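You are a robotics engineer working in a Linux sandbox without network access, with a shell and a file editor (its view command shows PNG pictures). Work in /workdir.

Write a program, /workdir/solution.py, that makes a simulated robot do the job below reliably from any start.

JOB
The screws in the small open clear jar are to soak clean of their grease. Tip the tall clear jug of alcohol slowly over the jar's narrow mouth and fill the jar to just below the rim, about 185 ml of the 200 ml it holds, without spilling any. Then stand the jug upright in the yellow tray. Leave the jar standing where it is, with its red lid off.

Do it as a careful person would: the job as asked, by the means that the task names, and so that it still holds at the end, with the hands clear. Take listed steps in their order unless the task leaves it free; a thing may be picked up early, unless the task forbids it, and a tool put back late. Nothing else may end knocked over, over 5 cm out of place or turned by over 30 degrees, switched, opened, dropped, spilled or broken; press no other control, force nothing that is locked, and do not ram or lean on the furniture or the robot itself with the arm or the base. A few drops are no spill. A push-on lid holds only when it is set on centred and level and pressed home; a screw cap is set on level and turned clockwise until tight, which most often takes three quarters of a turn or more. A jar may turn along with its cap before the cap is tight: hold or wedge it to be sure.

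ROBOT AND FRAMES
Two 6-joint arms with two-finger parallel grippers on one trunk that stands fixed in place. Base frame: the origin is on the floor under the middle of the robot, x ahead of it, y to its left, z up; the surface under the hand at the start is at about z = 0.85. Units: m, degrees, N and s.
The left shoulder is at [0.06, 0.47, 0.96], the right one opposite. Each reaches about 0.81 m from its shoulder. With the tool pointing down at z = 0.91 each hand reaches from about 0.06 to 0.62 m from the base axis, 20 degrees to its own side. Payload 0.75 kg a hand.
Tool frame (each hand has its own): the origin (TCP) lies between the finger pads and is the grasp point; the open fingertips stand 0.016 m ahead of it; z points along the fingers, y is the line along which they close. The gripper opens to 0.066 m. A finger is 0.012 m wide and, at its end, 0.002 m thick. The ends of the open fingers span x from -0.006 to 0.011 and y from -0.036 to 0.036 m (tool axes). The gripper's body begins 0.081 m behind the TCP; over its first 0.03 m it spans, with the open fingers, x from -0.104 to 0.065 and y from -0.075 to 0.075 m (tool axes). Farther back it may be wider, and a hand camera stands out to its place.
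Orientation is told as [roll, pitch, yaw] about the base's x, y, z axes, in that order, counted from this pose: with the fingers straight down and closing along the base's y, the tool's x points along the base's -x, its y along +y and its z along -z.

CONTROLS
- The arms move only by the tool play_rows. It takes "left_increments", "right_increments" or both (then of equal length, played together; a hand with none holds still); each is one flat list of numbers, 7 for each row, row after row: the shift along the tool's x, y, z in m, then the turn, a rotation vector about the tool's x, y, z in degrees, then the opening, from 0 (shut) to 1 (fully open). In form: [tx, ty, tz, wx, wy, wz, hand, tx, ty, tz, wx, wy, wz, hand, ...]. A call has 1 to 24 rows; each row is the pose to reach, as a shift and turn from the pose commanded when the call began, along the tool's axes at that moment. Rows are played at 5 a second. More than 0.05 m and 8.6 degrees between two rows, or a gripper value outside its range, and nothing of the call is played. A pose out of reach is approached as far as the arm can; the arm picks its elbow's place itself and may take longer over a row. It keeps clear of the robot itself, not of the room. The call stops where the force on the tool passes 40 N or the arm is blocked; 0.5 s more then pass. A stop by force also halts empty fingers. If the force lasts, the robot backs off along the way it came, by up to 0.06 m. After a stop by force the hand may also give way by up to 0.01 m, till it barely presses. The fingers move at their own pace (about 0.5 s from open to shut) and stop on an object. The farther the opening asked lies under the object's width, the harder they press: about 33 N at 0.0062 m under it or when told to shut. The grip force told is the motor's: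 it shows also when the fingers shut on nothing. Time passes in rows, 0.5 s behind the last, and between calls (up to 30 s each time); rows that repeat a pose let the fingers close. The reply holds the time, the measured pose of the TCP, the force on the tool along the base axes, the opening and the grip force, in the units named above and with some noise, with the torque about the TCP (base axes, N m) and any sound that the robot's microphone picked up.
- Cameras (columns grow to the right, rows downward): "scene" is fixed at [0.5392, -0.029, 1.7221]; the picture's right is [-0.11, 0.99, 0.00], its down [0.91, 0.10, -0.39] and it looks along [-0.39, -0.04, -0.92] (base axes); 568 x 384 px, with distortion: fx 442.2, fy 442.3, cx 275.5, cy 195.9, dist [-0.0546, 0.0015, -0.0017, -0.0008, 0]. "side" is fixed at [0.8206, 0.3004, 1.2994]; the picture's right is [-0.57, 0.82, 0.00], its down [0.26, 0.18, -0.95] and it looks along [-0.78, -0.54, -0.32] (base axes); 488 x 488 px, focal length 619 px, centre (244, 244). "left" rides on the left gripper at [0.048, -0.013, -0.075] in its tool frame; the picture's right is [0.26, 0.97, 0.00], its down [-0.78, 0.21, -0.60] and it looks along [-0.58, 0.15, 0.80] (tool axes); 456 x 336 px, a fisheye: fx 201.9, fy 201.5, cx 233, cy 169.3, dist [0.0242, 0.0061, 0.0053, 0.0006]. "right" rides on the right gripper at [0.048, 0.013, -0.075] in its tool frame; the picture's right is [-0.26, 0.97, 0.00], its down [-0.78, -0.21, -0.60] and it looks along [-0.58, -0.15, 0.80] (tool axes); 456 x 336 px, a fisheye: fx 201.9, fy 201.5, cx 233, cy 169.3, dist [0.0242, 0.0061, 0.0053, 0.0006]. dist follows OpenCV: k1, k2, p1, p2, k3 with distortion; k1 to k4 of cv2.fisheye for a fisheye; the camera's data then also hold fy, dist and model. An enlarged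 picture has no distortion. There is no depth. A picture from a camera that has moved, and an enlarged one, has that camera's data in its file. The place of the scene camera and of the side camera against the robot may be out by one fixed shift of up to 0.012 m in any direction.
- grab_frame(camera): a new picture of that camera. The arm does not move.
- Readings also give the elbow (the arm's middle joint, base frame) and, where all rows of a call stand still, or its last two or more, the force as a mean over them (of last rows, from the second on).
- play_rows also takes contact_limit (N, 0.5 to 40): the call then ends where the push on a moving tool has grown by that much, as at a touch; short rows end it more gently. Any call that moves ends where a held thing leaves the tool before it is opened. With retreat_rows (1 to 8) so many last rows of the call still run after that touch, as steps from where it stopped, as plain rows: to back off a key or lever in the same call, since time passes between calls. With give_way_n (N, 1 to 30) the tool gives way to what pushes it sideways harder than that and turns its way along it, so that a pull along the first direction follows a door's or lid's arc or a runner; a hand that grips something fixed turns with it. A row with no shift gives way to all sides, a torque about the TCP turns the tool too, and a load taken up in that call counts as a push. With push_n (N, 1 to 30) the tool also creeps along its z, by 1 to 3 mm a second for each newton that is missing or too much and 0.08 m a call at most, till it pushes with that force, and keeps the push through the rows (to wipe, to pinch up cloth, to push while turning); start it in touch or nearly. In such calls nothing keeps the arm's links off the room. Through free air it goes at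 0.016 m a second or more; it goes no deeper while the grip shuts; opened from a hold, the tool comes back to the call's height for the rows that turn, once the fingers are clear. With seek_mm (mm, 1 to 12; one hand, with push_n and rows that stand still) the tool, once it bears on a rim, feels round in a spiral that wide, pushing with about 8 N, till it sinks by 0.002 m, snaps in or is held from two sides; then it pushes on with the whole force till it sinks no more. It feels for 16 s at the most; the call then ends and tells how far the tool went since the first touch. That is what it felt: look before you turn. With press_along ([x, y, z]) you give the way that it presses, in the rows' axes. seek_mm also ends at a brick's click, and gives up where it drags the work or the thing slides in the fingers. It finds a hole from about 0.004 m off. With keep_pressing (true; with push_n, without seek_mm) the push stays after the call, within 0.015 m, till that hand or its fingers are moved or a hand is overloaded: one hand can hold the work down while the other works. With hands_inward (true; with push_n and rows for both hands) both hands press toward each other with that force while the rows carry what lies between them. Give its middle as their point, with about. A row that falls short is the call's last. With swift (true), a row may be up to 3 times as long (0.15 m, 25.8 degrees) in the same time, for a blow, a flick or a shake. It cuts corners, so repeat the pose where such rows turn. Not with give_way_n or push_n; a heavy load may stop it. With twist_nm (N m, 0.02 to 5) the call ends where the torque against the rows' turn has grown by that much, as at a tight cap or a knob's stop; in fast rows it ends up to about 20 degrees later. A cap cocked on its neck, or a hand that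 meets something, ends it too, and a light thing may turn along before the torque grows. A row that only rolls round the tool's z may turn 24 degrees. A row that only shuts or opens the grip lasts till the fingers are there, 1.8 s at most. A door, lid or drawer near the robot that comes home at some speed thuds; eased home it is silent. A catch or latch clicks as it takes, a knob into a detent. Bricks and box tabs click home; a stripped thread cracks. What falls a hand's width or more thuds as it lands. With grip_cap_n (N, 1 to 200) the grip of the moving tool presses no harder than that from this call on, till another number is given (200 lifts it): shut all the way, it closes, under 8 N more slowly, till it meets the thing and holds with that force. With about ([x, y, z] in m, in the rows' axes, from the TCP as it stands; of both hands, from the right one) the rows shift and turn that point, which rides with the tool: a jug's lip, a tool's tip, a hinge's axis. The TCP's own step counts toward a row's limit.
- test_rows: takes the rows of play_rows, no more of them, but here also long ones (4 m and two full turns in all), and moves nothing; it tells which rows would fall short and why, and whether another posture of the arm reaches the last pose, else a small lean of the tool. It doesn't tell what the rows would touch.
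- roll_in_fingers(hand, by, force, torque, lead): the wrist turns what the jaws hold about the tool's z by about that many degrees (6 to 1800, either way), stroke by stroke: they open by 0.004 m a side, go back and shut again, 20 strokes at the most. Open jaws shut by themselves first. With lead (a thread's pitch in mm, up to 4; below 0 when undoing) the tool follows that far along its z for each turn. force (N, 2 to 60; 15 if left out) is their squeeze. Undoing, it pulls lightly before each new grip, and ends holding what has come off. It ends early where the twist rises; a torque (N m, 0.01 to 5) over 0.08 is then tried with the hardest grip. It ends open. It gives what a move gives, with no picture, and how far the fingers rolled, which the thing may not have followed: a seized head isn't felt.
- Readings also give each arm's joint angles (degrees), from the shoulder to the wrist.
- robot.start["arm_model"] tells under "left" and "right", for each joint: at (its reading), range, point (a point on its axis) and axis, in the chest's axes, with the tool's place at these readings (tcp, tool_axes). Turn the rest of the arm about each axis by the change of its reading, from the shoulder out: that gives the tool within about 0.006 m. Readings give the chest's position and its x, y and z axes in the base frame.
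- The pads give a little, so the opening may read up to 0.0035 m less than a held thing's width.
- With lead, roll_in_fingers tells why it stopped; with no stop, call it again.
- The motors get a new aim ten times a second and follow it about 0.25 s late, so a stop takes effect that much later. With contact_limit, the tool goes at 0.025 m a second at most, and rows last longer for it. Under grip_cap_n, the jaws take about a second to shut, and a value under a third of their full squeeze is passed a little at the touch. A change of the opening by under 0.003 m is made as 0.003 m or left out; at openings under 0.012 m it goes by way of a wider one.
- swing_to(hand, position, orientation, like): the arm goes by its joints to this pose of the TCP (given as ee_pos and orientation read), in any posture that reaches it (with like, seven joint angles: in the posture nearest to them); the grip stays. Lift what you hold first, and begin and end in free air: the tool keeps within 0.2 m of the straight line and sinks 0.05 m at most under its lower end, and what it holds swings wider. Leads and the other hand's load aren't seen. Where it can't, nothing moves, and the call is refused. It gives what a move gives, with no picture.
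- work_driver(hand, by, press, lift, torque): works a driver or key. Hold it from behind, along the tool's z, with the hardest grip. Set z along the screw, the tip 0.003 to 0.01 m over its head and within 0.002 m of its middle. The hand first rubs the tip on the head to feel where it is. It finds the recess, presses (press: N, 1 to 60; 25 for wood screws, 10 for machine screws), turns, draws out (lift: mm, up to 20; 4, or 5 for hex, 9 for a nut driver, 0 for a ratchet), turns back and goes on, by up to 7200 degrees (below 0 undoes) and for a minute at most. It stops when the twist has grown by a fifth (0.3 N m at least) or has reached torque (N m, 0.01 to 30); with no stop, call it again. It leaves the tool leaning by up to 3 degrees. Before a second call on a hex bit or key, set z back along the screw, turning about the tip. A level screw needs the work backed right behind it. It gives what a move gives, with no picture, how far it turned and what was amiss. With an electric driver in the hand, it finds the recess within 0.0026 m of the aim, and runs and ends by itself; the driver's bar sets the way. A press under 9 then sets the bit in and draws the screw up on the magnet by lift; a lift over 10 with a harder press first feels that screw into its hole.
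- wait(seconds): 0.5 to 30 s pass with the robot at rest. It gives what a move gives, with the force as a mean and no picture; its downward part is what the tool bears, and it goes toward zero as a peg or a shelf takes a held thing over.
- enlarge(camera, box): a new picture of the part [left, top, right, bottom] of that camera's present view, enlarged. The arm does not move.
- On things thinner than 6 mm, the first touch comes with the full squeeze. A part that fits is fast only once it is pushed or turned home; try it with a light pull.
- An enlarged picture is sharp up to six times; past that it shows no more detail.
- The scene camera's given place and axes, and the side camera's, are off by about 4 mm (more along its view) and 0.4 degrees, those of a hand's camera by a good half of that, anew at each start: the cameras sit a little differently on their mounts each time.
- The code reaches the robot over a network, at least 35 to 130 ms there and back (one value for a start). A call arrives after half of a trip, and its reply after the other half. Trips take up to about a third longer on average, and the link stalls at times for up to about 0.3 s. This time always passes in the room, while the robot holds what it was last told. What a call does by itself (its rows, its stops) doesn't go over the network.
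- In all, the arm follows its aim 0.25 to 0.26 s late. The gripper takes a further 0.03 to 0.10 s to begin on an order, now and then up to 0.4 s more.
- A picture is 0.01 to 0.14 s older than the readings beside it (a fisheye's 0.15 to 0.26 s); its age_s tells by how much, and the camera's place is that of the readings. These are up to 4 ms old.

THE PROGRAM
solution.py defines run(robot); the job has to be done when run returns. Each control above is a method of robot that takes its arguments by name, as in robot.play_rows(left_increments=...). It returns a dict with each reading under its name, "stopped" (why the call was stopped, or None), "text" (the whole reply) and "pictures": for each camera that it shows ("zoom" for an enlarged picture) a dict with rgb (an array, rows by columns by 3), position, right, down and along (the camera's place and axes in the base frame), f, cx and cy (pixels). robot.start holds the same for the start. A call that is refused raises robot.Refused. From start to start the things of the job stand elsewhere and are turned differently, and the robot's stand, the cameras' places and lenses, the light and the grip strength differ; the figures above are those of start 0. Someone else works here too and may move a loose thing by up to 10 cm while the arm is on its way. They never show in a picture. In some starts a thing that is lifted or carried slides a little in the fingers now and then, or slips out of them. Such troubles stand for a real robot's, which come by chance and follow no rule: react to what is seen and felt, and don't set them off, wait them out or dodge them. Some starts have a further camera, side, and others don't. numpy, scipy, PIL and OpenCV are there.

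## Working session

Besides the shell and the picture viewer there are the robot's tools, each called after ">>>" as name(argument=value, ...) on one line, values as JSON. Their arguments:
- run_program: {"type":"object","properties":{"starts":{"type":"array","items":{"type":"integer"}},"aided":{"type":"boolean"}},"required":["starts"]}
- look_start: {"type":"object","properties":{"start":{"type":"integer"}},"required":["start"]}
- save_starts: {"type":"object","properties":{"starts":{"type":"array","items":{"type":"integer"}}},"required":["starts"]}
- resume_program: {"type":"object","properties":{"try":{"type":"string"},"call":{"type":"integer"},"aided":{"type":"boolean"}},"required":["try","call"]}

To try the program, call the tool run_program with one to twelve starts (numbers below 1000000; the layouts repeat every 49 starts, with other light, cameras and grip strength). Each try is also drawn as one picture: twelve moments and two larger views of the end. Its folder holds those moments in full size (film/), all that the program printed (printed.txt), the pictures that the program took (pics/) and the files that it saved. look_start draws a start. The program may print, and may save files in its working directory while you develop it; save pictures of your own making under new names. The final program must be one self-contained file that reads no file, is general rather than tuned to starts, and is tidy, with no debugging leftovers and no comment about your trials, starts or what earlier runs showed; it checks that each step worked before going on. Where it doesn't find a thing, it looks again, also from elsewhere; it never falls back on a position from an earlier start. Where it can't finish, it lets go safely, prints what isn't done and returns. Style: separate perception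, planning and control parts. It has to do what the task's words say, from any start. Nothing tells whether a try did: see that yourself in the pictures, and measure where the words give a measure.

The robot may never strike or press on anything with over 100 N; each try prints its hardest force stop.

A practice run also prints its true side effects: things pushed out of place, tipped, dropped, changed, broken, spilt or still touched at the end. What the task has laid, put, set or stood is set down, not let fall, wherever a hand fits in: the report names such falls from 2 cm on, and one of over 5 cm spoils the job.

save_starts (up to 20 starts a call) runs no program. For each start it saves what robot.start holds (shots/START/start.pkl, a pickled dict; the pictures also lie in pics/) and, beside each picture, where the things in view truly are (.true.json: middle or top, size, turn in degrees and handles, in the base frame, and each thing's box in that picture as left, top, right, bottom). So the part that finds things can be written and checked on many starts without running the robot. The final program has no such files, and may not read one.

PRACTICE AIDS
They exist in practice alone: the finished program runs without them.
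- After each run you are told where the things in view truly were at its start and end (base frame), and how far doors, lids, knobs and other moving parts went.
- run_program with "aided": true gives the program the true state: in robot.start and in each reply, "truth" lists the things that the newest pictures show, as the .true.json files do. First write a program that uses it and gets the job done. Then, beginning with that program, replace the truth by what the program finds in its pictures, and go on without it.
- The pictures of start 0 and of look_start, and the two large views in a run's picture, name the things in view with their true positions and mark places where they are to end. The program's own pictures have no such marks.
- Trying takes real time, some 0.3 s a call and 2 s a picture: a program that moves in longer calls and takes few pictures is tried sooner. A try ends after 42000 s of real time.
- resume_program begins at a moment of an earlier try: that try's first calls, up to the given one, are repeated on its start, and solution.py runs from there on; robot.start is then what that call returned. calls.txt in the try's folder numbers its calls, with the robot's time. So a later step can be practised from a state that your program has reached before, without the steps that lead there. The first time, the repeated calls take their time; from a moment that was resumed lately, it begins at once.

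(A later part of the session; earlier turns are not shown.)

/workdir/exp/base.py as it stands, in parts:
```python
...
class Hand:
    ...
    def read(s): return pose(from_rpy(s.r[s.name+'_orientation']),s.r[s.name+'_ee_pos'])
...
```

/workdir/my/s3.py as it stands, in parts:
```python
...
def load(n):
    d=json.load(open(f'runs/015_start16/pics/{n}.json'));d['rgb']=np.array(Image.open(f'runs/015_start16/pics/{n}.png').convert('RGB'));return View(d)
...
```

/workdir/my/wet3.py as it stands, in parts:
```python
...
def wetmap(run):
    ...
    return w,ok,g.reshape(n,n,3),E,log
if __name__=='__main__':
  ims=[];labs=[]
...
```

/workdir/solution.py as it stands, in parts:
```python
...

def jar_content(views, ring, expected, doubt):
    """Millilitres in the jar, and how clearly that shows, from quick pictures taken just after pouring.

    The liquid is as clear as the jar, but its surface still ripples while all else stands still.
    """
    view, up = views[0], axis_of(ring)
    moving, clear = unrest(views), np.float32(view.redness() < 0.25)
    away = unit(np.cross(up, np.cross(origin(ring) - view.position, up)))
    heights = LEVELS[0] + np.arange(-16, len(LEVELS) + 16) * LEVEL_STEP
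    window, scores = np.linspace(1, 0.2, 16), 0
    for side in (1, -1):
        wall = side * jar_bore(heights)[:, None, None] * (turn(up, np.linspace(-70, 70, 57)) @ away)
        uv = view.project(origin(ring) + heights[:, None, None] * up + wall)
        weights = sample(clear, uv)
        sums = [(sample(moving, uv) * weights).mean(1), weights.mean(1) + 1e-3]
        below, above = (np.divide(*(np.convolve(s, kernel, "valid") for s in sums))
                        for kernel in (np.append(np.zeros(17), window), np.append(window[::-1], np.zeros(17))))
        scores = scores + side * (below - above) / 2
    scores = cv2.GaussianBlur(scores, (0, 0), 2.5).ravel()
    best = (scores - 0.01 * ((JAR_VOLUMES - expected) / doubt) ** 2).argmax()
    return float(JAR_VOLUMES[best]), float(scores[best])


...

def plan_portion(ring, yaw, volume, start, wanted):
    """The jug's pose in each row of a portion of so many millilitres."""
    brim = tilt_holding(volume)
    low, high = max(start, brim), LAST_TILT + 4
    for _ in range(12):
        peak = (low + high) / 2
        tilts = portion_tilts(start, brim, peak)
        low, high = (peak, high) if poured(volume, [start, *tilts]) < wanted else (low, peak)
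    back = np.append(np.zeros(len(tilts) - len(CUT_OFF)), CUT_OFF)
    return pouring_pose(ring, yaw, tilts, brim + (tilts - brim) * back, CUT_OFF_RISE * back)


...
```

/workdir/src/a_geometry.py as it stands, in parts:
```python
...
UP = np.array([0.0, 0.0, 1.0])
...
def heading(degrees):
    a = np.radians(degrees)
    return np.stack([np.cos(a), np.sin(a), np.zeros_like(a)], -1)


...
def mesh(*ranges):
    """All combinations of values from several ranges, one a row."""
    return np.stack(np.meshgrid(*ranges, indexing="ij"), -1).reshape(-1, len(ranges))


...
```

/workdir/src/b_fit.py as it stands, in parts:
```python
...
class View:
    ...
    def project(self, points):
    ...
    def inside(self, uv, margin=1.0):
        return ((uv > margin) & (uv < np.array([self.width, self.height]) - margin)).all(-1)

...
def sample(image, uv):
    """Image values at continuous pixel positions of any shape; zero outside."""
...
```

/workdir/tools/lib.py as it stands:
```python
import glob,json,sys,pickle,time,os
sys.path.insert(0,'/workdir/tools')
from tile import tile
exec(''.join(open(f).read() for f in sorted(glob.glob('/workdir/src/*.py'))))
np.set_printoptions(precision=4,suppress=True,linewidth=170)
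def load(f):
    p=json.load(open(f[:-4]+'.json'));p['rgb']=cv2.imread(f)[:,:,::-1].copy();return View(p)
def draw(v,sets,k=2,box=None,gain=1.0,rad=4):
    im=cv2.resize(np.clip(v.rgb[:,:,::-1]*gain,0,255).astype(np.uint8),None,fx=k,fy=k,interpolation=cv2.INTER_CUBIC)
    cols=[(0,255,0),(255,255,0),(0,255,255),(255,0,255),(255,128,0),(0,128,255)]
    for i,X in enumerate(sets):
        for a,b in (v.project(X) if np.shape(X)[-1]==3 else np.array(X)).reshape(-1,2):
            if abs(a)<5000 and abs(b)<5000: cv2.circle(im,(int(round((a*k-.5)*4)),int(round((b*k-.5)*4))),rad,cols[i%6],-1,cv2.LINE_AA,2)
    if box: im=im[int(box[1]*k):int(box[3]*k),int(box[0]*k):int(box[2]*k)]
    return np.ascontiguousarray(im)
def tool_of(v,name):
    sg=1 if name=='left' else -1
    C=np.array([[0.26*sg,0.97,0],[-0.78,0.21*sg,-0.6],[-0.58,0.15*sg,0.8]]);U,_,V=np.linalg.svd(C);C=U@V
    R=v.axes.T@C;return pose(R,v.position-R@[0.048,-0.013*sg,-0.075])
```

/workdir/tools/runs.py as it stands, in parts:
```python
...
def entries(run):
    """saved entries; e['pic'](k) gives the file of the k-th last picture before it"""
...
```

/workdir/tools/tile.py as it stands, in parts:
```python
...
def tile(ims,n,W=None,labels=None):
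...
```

View /workdir/my/a.png

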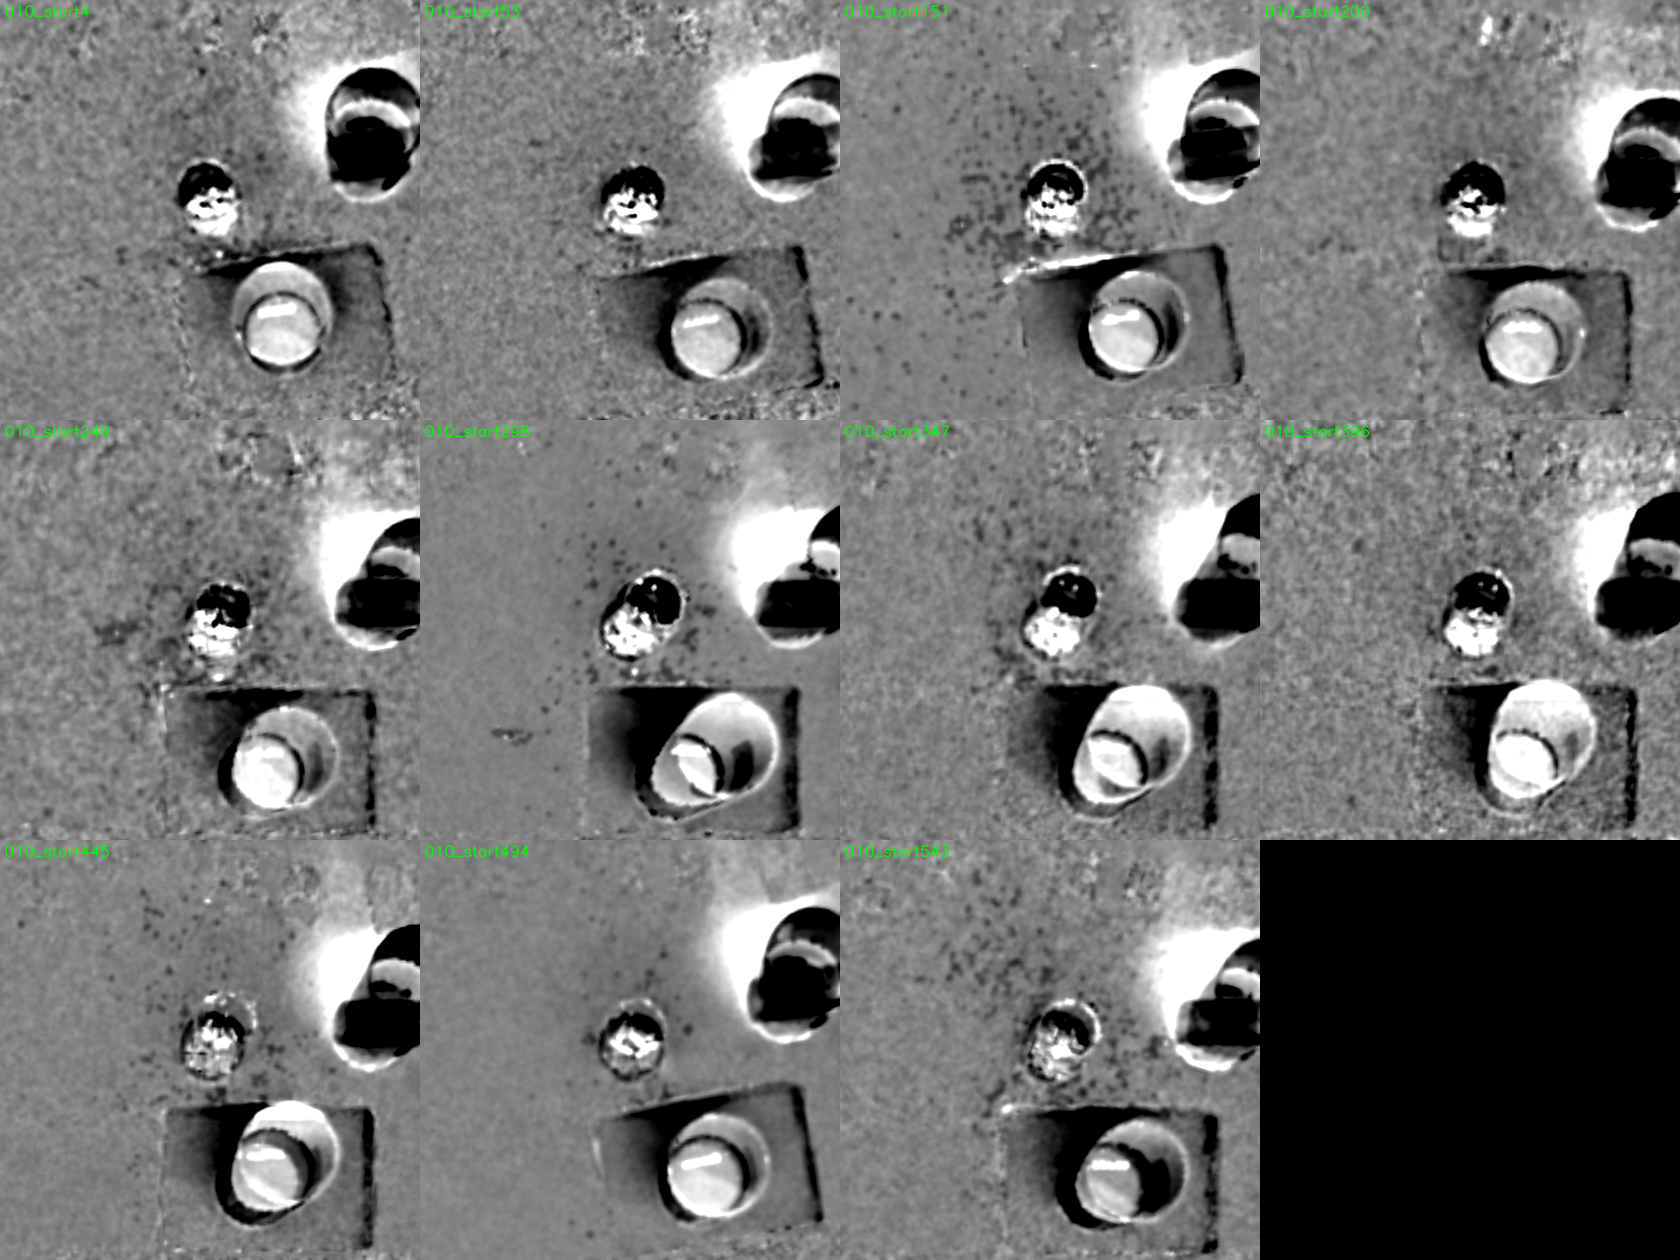

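```bash
cd /workdir; cat tools/runs.py; cat > my/f1.py <<'E'
exec(open('/workdir/tools/runs.py').read())
run=sys.argv[1]
S=[e for e in entries(run) if e['kind']=='level']
ims=[cv2.imread(e['files'][-1]) if isinstance(e['files'][-1],str) and e['files'][-1].endswith('png') else cv2.cvtColor(np.uint8(load(e['files'][-1]).rgb),cv2.COLOR_RGB2BGR) for e in S]
cv2.imwrite('my/a.png',tile(ims[:12],4,440,['%.1f'%e['t'] for e in S]))
print(len(S))
E
python my/f1.py 010_start543
```

```text
exec(open('/workdir/tools/lib.py').read())
def entries(run):
    """saved entries; e['pic'](k) gives the file of the k-th last picture before it"""
    S=pickle.load(open(f'/workdir/runs/{run}/save.pkl','rb'))
    calls=[l.split() for l in open(f'/workdir/runs/{run}/calls.txt').read().splitlines()]
    nums=[int(c[0]) for c in calls if c[-1] in('grab_frame','enlarge')]
    files=[f for f in sorted(glob.glob(f'/workdir/runs/{run}/pics/*.png')) if not os.path.basename(f).startswith('000')]
    for e in S: e['files']=[f for n,f in zip(nums,files) if n<=e['n']][::-1]
    return S
16
```

View /workdir/my/a.png

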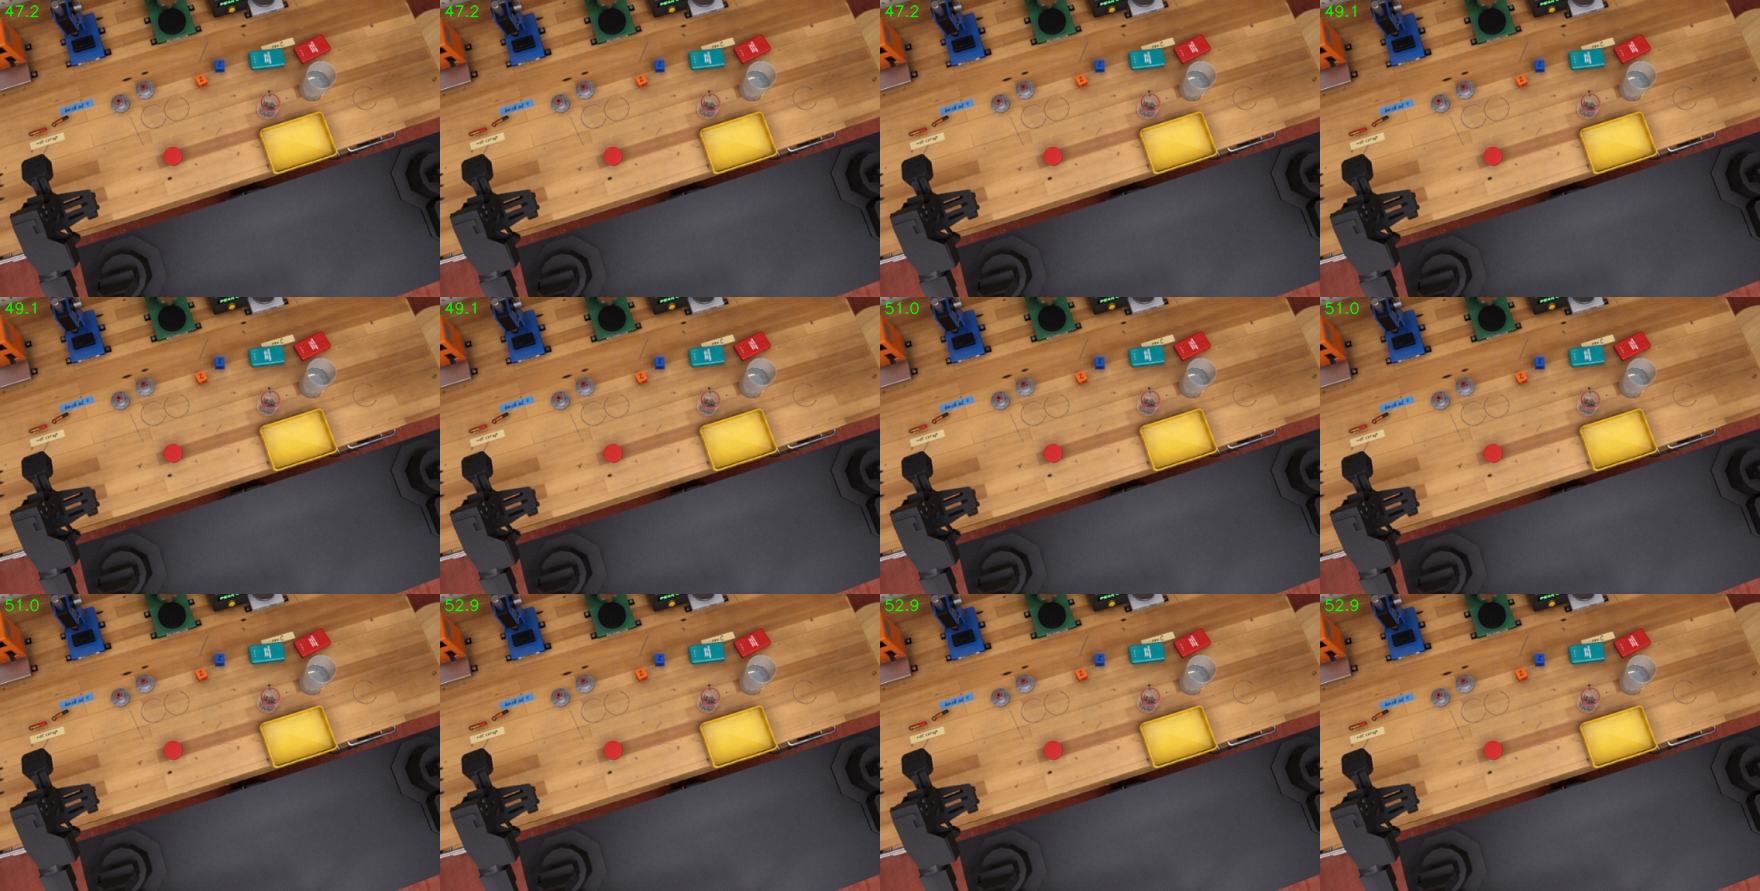

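```bash
cd /workdir; sed -i "s/\['files'\]\[-1\]/['files'][0]/g; s/ims\[:12\]/ims[3:15]/; s/for e in S\]))/for e in S[3:]]))/" my/f1.py; python my/f1.py 010_start543
```

```text
16
```

View /workdir/my/a.png

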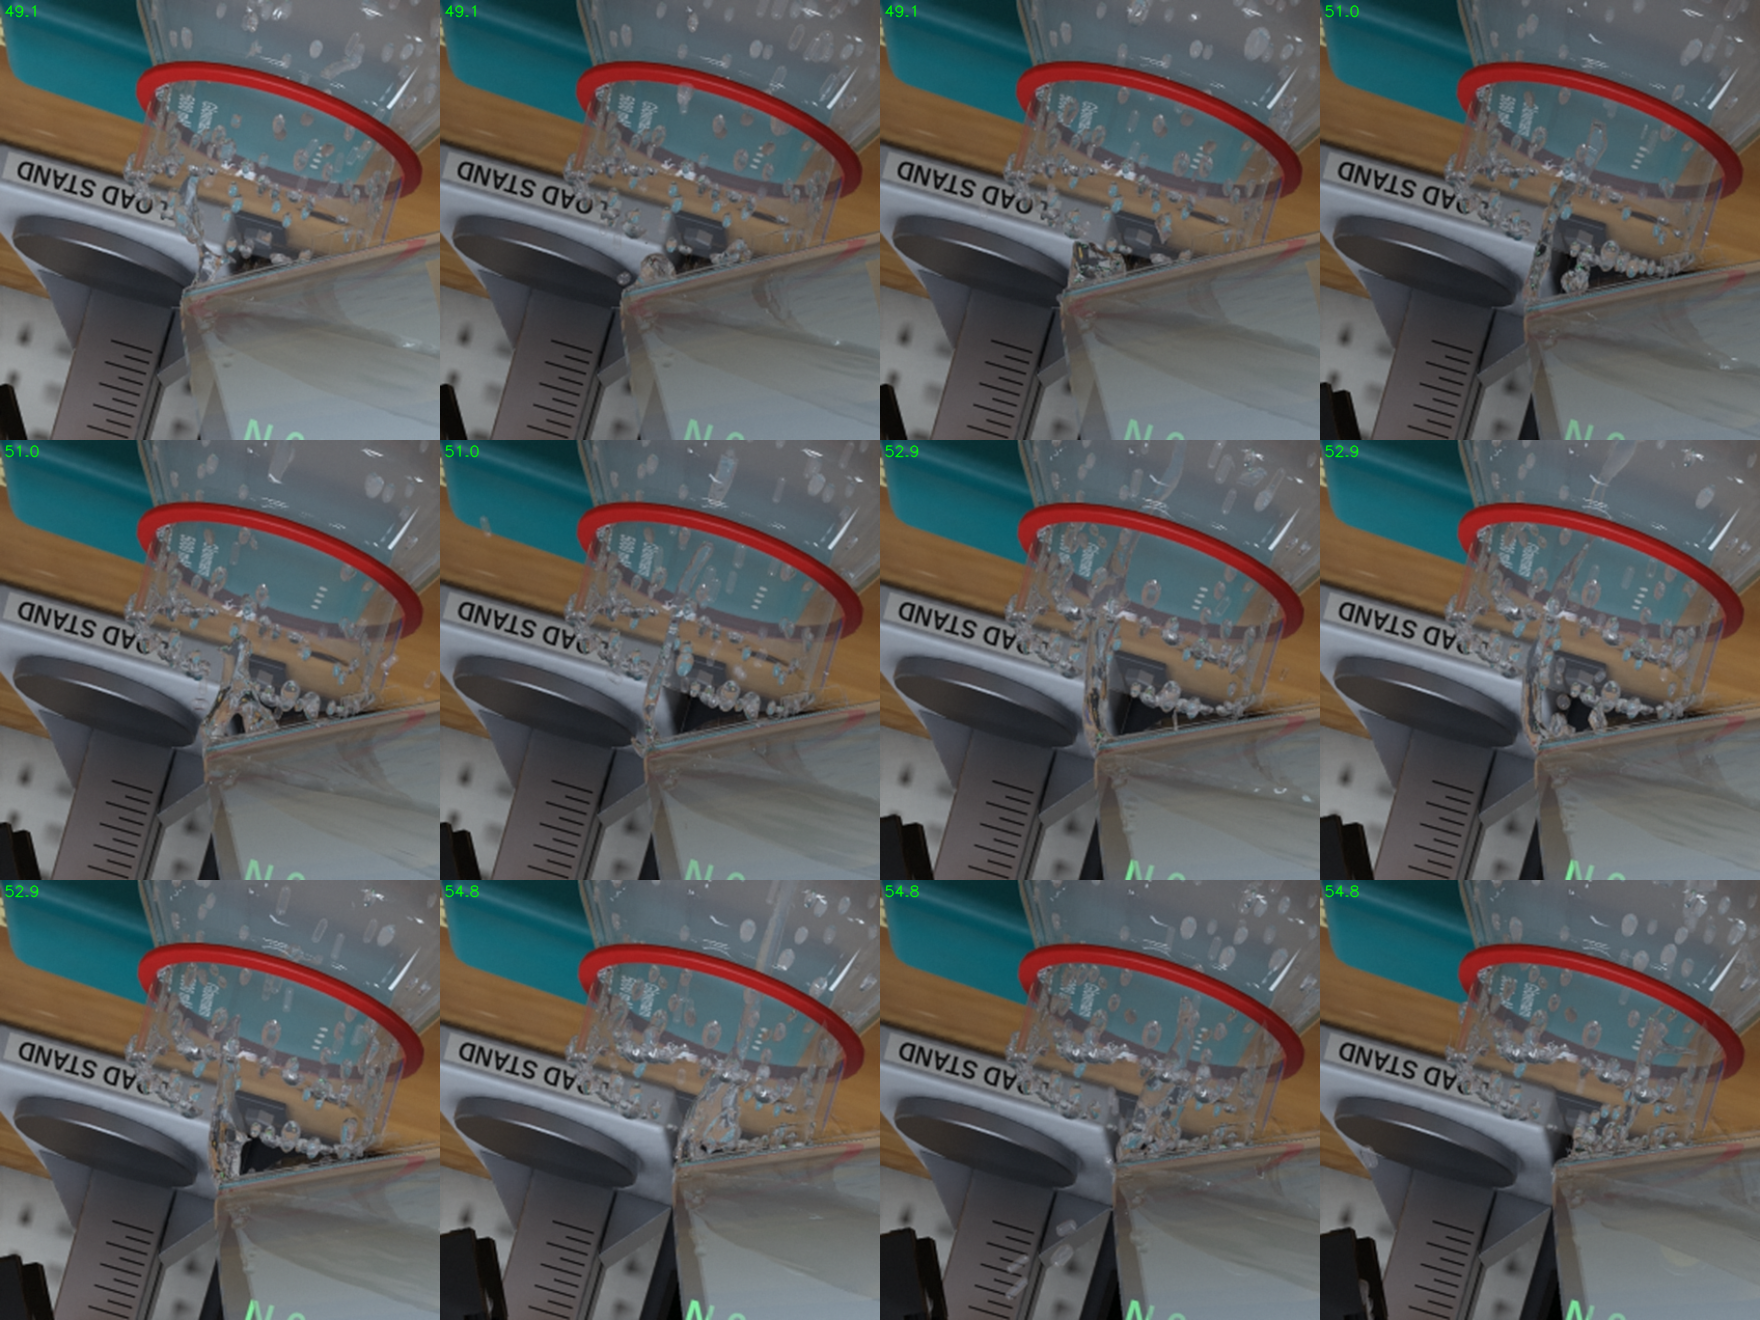

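```bash
cd /workdir; cat > my/wet4.py <<'E'
src=open('/workdir/my/wet3.py').read().split("if __name__")[0]
exec(src)
for run in sys.argv[1:]:
    try: r=wetmap(run)
    except Exception as e: print(run,'err',repr(e)[:50]);continue
    if r is None: continue
    w,ok,g,E,log=r
    area=w.sum()*0.25;left=(w&(g[...,0]<0)).sum()/max(w.sum(),1)
    txt=''
    L=log.splitlines()
    for i,l in enumerate(L):
        if 'plan_portion' in l:
            m=[x for x in L[:i] if ' measure ' in x][-1]
            a=re.search(r'-> (\[.*?\]) gap (\S+)',m)
            b=re.search(r'brim (\S+).*peak (\S+) rows (\d+)',l)
            f=[x for x in L[i:] if ' follow ' in x][0];e=re.search(r'err \[(.*?)\]',f)
            lv=[x for x in L[i:] if 'jar_content' in x]
            txt+=' | %s g%s b%s p%s ez%s ml%s'%(a[1],a[2],b[1] if b else '',b[2] if b else '',e[1].split()[-1] if e else '',re.search(r'seen (\d+)',lv[0])[1] if lv else '')
    print('%-12s %4.0f L%.2f'%(run.replace('start',''),area,left),txt)
E
python my/wet4.py $(ls runs | grep -E "^01[1256]_") 2>&1 | cut -c1-260; for r in 011_start0 012_start0 015_start1 016_start10; do grep -E "^(AIM_|ONSET|WALL_CL|CUT_OFF|FIRST_P)" runs/$r/solution.py; echo; done
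```

```text
011_0         789 L0.77  | [  3.1   4.1  25.8  50.4] g3.5 b52.3 p69.7 ez-5.8 ml119 | [ -2.5   0.1  16.1  58.7] g3.2 b64.1 p75.9 ez2.7 ml189
011_1        1966 L0.86  | [ -0.3  -0.3  16.2  56.7] g1.1 b57.8 p74.7 ez5.5 ml126 | [ -4.5   0.3  25.1  64.3] g15.0 b69.3 p80.8 ez0.1 ml180
011_102       834 L0.59  | [  1.2  -0.9  25.8  49.3] g4.0 b51.2 p68.8 ez6.2 ml125 | [ -1.1  -0.8  27.5  57.7] g11.9 b63.2 p74.3 ez-0.7 ml184
011_12       1422 L0.55  | [  1.1   1.4  25.3  51.2] g4.9 b53.4 p70.6 ez-0.7 ml120 | [ -1.3   1.3  18.1  59.4] g4.8 b65.0 p76.7 ez1.7 ml183
011_20       1376 L0.63  | [  1.5   1.0  22.5  54.7] g4.5 b56.9 p73.7 ez-7.3 ml86 | [  1.2   1.5  13.2  60.2] g-0.3 b68.3 p84.0 ez3.2 ml179
011_21       3473 L0.28  | [ -1.6   1.3  15.0  55.1] g0.1 b56.9 p73.7 ez0.1 ml123 | [ -3.4   1.1  18.5  63.0] g7.8 b68.3 p80.1 ez-2.9 ml185
011_25       9651 L0.38  | [  1.2   2.8  19.1  51.3] g-0.1 b54.2 p71.3 ez-2.7 ml92 | [  1.7   1.3  21.3  56.7] g4.6 b65.7 p81.0 ez4.1 ml200
011_3         708 L0.63  | [  3.3   1.8  24.5  50.3] g2.3 b52.3 p69.7 ez-1.5 ml120 | [ -1.1   0.6  18.4  59.2] g4.8 b64.1 p75.8 ez0.6 ml179
011_4         830 L0.45  | [  1.0   0.0  22.0  52.6] g3.1 b55.0 p71.9 ez5.2 ml126 | [ -1.7  -1.5  22.9  60.9] g10.0 b66.4 p77.6 ez-0.6 ml184
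011_494       734 L0.68  | [  1.1  -2.7  20.7  55.5] g3.7 b57.6 p74.4 ez5.1 ml122 | [ -2.4  -0.7  22.1  63.6] g11.0 b69.1 p81.1 ez-0.9 ml186
011_9         246 L0.06  | [  0.0  -0.3  22.5  50.4] g2.8 b52.9 p70.2 ez-3.9 ml134 | [ -4.4   0.3  15.7  59.6] g4.2 b64.6 p74.8 ez1.3 ml184
012_0        1246 L0.16  | [  2.5   0.9  24.3  50.6] g2.9 b52.9 p70.1 ez0.2 ml140 | [ -2.3  -0.2  21.0  59.3] g7.7 b64.6 p74.3 ez0.8 ml183
012_1        3289 L0.16  | [ -0.1   1.1  18.6  56.9] g3.2 b58.9 p75.8 ez3.8 ml146 | [ -5.2  -0.4  20.9  65.0] g11.7 b70.4 p79.7 ez4.1 ml184
012_14       2570 L0.62  | [  1.8  -0.1  19.8  56.3] g3.0 b58.7 p75.6 ez-3.7 ml132 | [  0.3   1.3  15.7  64.1] g4.3 b70.1 p81.2 ez3.4 ml186
012_2         503 L0.46  | [  2.6  -0.5  19.6  52.0] g-0.1 b54.7 p71.7 ez-0.7 ml120 | [ -1.3   2.8  19.1  60.3] g6.1 b65.8 p77.8 ez-4.1 ml184
012_20        838 L0.38  | [  1.8   0.8  18.5  56.1] g1.8 b58.0 p74.9 ez2.9 ml110 | [ -0.9  -1.0  20.3  64.1] g9.0 b69.7 p83.7 ez2.5 ml186
012_21       3195 L0.25  | [ -0.6  -0.1  19.7  54.7] g3.3 b56.9 p73.7 ez6.1 ml138 | [ -4.7  -0.3  24.0  63.8] g13.8 b68.9 p79.1 ez0.4 ml184
012_25       2016 L0.43  | [ -0.5   1.5  22.1  53.6] g4.6 b55.5 p72.3 ez4.4 ml154 | [ -4.2  -0.6  26.1  61.5] g14.3 b66.9 p75.2 ez1.6 ml186
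012_27       1169 L0.29  | [  3.9   1.0  23.5  49.5] g0.6 b51.5 p69.0 ez4.8 ml119 | [ -0.8  -0.9  26.1  58.1] g10.8 b63.5 p75.4 ez1.8 ml182
012_38       3030 L0.84  | [  3.4   2.2  27.4  46.9] g2.3 b49.0 p67.3 ez1.6 ml131 | [  0.5   1.8  21.8  56.3] g5.4 b61.6 p72.2 ez3. ml182
012_4        1649 L0.31  | [  0.8  -1.4  21.0  53.3] g2.9 b55.5 p72.3 ez1.9 ml126 | [ -1.1  -0.1  19.1  60.9] g6.3 b66.6 p78.0 ez-1.7 ml187
012_7         648 L0.90  | [  0.6   2.1  25.4  46.9] g2.6 b49.0 p67.3 ez2.2 ml119 | [ -3.1   2.8  21.1  56.4] g6.7 b61.4 p73.2 ez1.1 ml185
015_1        3744 L0.27  | [ -1.7   1.5  19.3  54.4] g3.4 b57.8 p73.6 ez-1.5 ml116 | [ -3.9  -0.3  20.8  62.7] g9.9 b68.2 p81.1 ez16.1 ml192
015_11       1219 L0.75  | [  0.8  -1.2  22.1  48.6] g1.0 b51.7 p67.6 ez2.8 ml91 | [ -0.8   0.7  26.9  56.8] g10.7 b62.3 p77.1 ez3.2 ml189
015_14       2242 L0.77  | [  2.7  -1.5  20.8  54.3] g2.1 b58.3 p73.8 ez3.2 ml115 | [  2.4   0.7  23.8  62.7] g10.0 b68.2 p81.2 ez6.7 ml186
015_16       1284 L0.15  | [  0.1  -0.1  22.7  50.1] g2.7 b53.4 p69.2 ez2.4 ml103 | [  0.4   0.4  24.6  58.4] g9.1 b63.9 p77.6 ez8.6 ml189
015_21       2560 L0.14  | [ -1.5   1.8  23.9  53.0] g6.3 b55.9 p71.9 ez-5.5 ml109 | [ -2.7   0.8  15.9  60.8] g4.2 b66.6 p80.1 ez1. ml185
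015_24       1642 L0.71  | [  0.3   2.0  26.1  45.0] g2.1 b49.0 p64.5 ez0. ml95 | [  0.9   1.3  24.5  55.4] g6.9 b60.8 p75.0 ez14.8 ml191
015_25       1910 L0.39  | [ -1.9   0.9  23.8  51.4] g5.5 b54.7 p70.5 ez-4.3 ml129 | [ -2.2   0.7  21.4  59.9] g8.4 b65.5 p76.5 ez12.8 ml195
015_28       12598 L0.53  | [ -0.9  11.2  18.6  65.4] g8.1 b68.9 p84.0 ez-0.1 ml112 | [ -0.8   0.7  15.9  72.9] g9.3 b79.1 p84.0 ez1.5 ml119 | [  2.8   0.5  16.0  73.2] g8.6 b80.3 p84.0 ez-0.4 ml122 | [  1.2  -0.4  12.7  73.4] g5.9 b80.8 p84.0 ez-0.6 ml120 | [
015_30        747 L0.05  | [ -0.3   0.3  19.2  52.5] g1.5 b55.9 p71.7 ez2.4 ml98 | [  2.4  -2.3  23.3  60.5] g8.3 b66.0 p80.6 ez2.4 ml185
015_37       1838 L0.13  | [  1.8  -1.1  21.3  52.8] g2.1 b56.7 p72.2 ez2.2 ml106 | [  3.9   2.3  23.1  61.0] g7.7 b66.6 p80.4 ez-0.5 ml184
015_38        461 L0.43  | [ -0.3   0.1  26.0  46.1] g3.1 b49.8 p65.4 ez1.8 ml100 | [ -0.6   1.0  23.0  54.5] g5.9 b60.1 p73.7 ez-0.6 ml190
015_5         848 L0.56  | [  1.3   0.3  22.2  51.4] g2.3 b54.8 p70.6 ez-1.9 ml116 | [  1.3   1.0  19.8  59.2] g4.9 b64.9 p75.9 ez6. ml174 | [ -0.1   0.6  23.9  65.2] g12.7 b70.6 p76.2 ez2.9 ml186
016_10        974 L0.49  | [  2.0  -0.9  26.8  45.3] g1.6 b49.0 p64.7 ez4.5 ml92 | [  1.8   2.3  28.0  53.7] g8.2 b59.2 p73.4 ez0.3 ml184
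016_13        282 L0.79  | [ -0.8   2.5  19.6  53.4] g2.6 b57.2 p72.8 ez1. ml106 | [  3.5  -1.4  22.4  61.5] g7.6 b67.3 p81.0 ez-0.4 ml184
016_17       1846 L0.58  | [ -0.4  -1.2  20.4  54.7] g3.8 b58.5 p74.1 ez2.2 ml159 | [  2.5  -1.7  28.5  63.4] g14.7 b68.8 p76.1 ez0.7 ml179
016_18        646 L0.66  | [ -0.8   1.0  26.3  47.9] g4.7 b51.6 p67.2 ez2.1 ml113 | [ -0.5   2.7  26.7  56.3] g10.1 b61.8 p74.0 ez1.6 ml181
016_22       16386 L0.62  | [  0.5   1.3  17.5  52.7] g-0.3 b55.1 p71.4 ez0. ml113 | [ -2.6  -0.8  17.6  60.0] g5.2 b65.5 p78.1 ez0.9 ml182
016_23        868 L0.41  | [  0.7  -0.3  23.1  45.9] g0.2 b49.4 p65.2 ez2. ml94 | [  1.7   1.2  26.2  53.8] g6.9 b59.7 p73.7 ez-0.9 ml191
016_26       1791 L0.20  | [  0.2  -0.0  25.7  44.5] g1.6 b48.2 p63.9 ez2.5 ml94 | [  0.2   0.3  29.4  52.3] g9.4 b58.3 p72.3 ez2.5 ml187
016_29       1237 L0.47  | [  0.1   0.8  26.3  44.6] g2.1 b48.3 p64.0 ez3.9 ml82 | [  1.4  -1.5  29.0  52.8] g8.7 b58.5 p73.2 ez-4. ml174 | [  1.2   2.7  16.2  61.2] g2.8 b67.1 p72.4 ez11.3 ml189
016_32       1783 L0.27  | [ -0.2   0.5  26.1  46.7] g3.5 b50.1 p65.9 ez-1.6 ml112 | [ -1.5  -1.2  27.4  55.1] g10.5 b60.8 p73.1 ez17.3 ml195
016_33       2313 L0.48  | [  2.0   0.7  27.4  50.0] g5.2 b54.6 p69.8 ez1.1 ml145 | [  1.8   1.0  17.5  60.5] g3.4 b64.1 p73.0 ez-0.9 ml146 | [  2.4  -0.4  18.6  61.4] g4.6 b67.7 p76.6 ez0.3 ml159 | [  0.6   1.0  18.0  65.1] g6.9 b71.6 p79.1 ez-0.8 ml180
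016_34       1896 L0.94 
016_8        1556 L0.64  | [  1.5  -0.2  27.7  44.0] g1.8 b47.8 p63.4 ez0.3 ml88 | [  1.9  -0.5  26.4  52.2] g5.9 b58.0 p72.6 ez1.4 ml184
WALL_CLEARANCE = 0.003
AIM_AFTER_BRIM, AIM_AHEAD = [3.0, 17.0], [0.002, -0.002]
ONSET_RATE, TIP_RATE = 8.0, 4.0
CUT_OFF = eased(4)
CUT_OFF_TILT, CUT_OFF_RISE = 11.0, 0.004

WALL_CLEARANCE = 0.003
AIM_AFTER_BRIM, AIM_AHEAD = [3.0, 17.0], [0.002, -0.002]
ONSET_RATE, TIP_RATE = 8.0, 4.0
CUT_OFF = eased(4)
CUT_OFF_TILT, CUT_OFF_RISE = 11.0, 0.004

WALL_CLEARANCE = 0.003
AIM_AFTER_BRIM, AIM_AHEAD = [2.0, 7.0], [0.001, -0.003]
ONSET_RATE, ONSET_TILT, TIP_RATE = 8.0, 3.0, 4.0
CUT_OFF = eased(4)
CUT_OFF_TILT, CUT_OFF_RISE = 11.0, 0.004

WALL_CLEARANCE = 0.003
AIM_AFTER_BRIM, AIM_AHEAD = [2.0, 7.0], [0.001, -0.003]
ONSET_RATE, ONSET_TILT, TIP_RATE = 8.0, 3.0, 4.0
CUT_OFF = eased(4)
CUT_OFF_TILT, CUT_OFF_RISE = 11.0, 0.004
FIRST_PORTION_ML, SAFE_PORTION_ML, DREGS_ML = 115.0, 45.0, 25.0
```

```bash
cd /workdir; cat > my/wet5.py <<'E'
exec(open('/workdir/tools/runs.py').read())
import re
ims=[];labs=[]
for run in sys.argv[1:]:
    E=entries(run);S=[e for e in E if e['kind']=='wet']
    log=open(f'runs/{run}/log.txt').read()
    jar=S[0]['jar'];yaw=float(re.findall(r'take_places yaw (\S+)',log)[-1])
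    s=np.arange(-0.12,0.12,0.0005);n=len(s)
    g=mesh(s,s,[0.0]);P=jar*[1,1,0]+0.85*UP+g[:,1:2]*heading(yaw)-g[:,0:1]*heading(yaw+90)
    def get(fs):
        out=np.zeros((n,n))
        for f in fs:
            v=load(f);uv=v.project(P).reshape(n,n,2)
            out=np.where(v.inside(uv,2),np.log(sample(cv2.GaussianBlur(v.rgb,(0,0),1.0),uv)+10).mean(-1),out)
        return out
    A=get([e['files'][0] for e in S[:2]])
    P_=[e for e in E if e['kind']=='portion']
    for lab,fs in (('before',[P_[0]['files'][0]]),('after1',[P_[1]['files'][0]]),('end',[e['files'][0] for e in S[-2:]])):
        B=get(fs);d=np.float32(B-A);ok=(A>0)&(B>0);d[~ok]=np.median(d[ok])
        d=d-cv2.medianBlur(np.uint8(np.clip(128+d*200,0,255)),41).astype(float)/200+128/200;d[~ok]=0
        ims.append(cv2.cvtColor(np.clip(128+d*900,0,255).astype(np.uint8),cv2.COLOR_GRAY2BGR));labs.append(run+' '+lab)
cv2.imwrite('my/a.png',tile(ims,6,300,labs))
E
python my/wet5.py 017_start28 017_start6 017_start3 017_start22 017_start34 017_start26 018_start33 018_start3 018_start35 018_start38; grep "end real" runs/013*/log.txt runs/014*/log.txt
```

```text
(no output)
```

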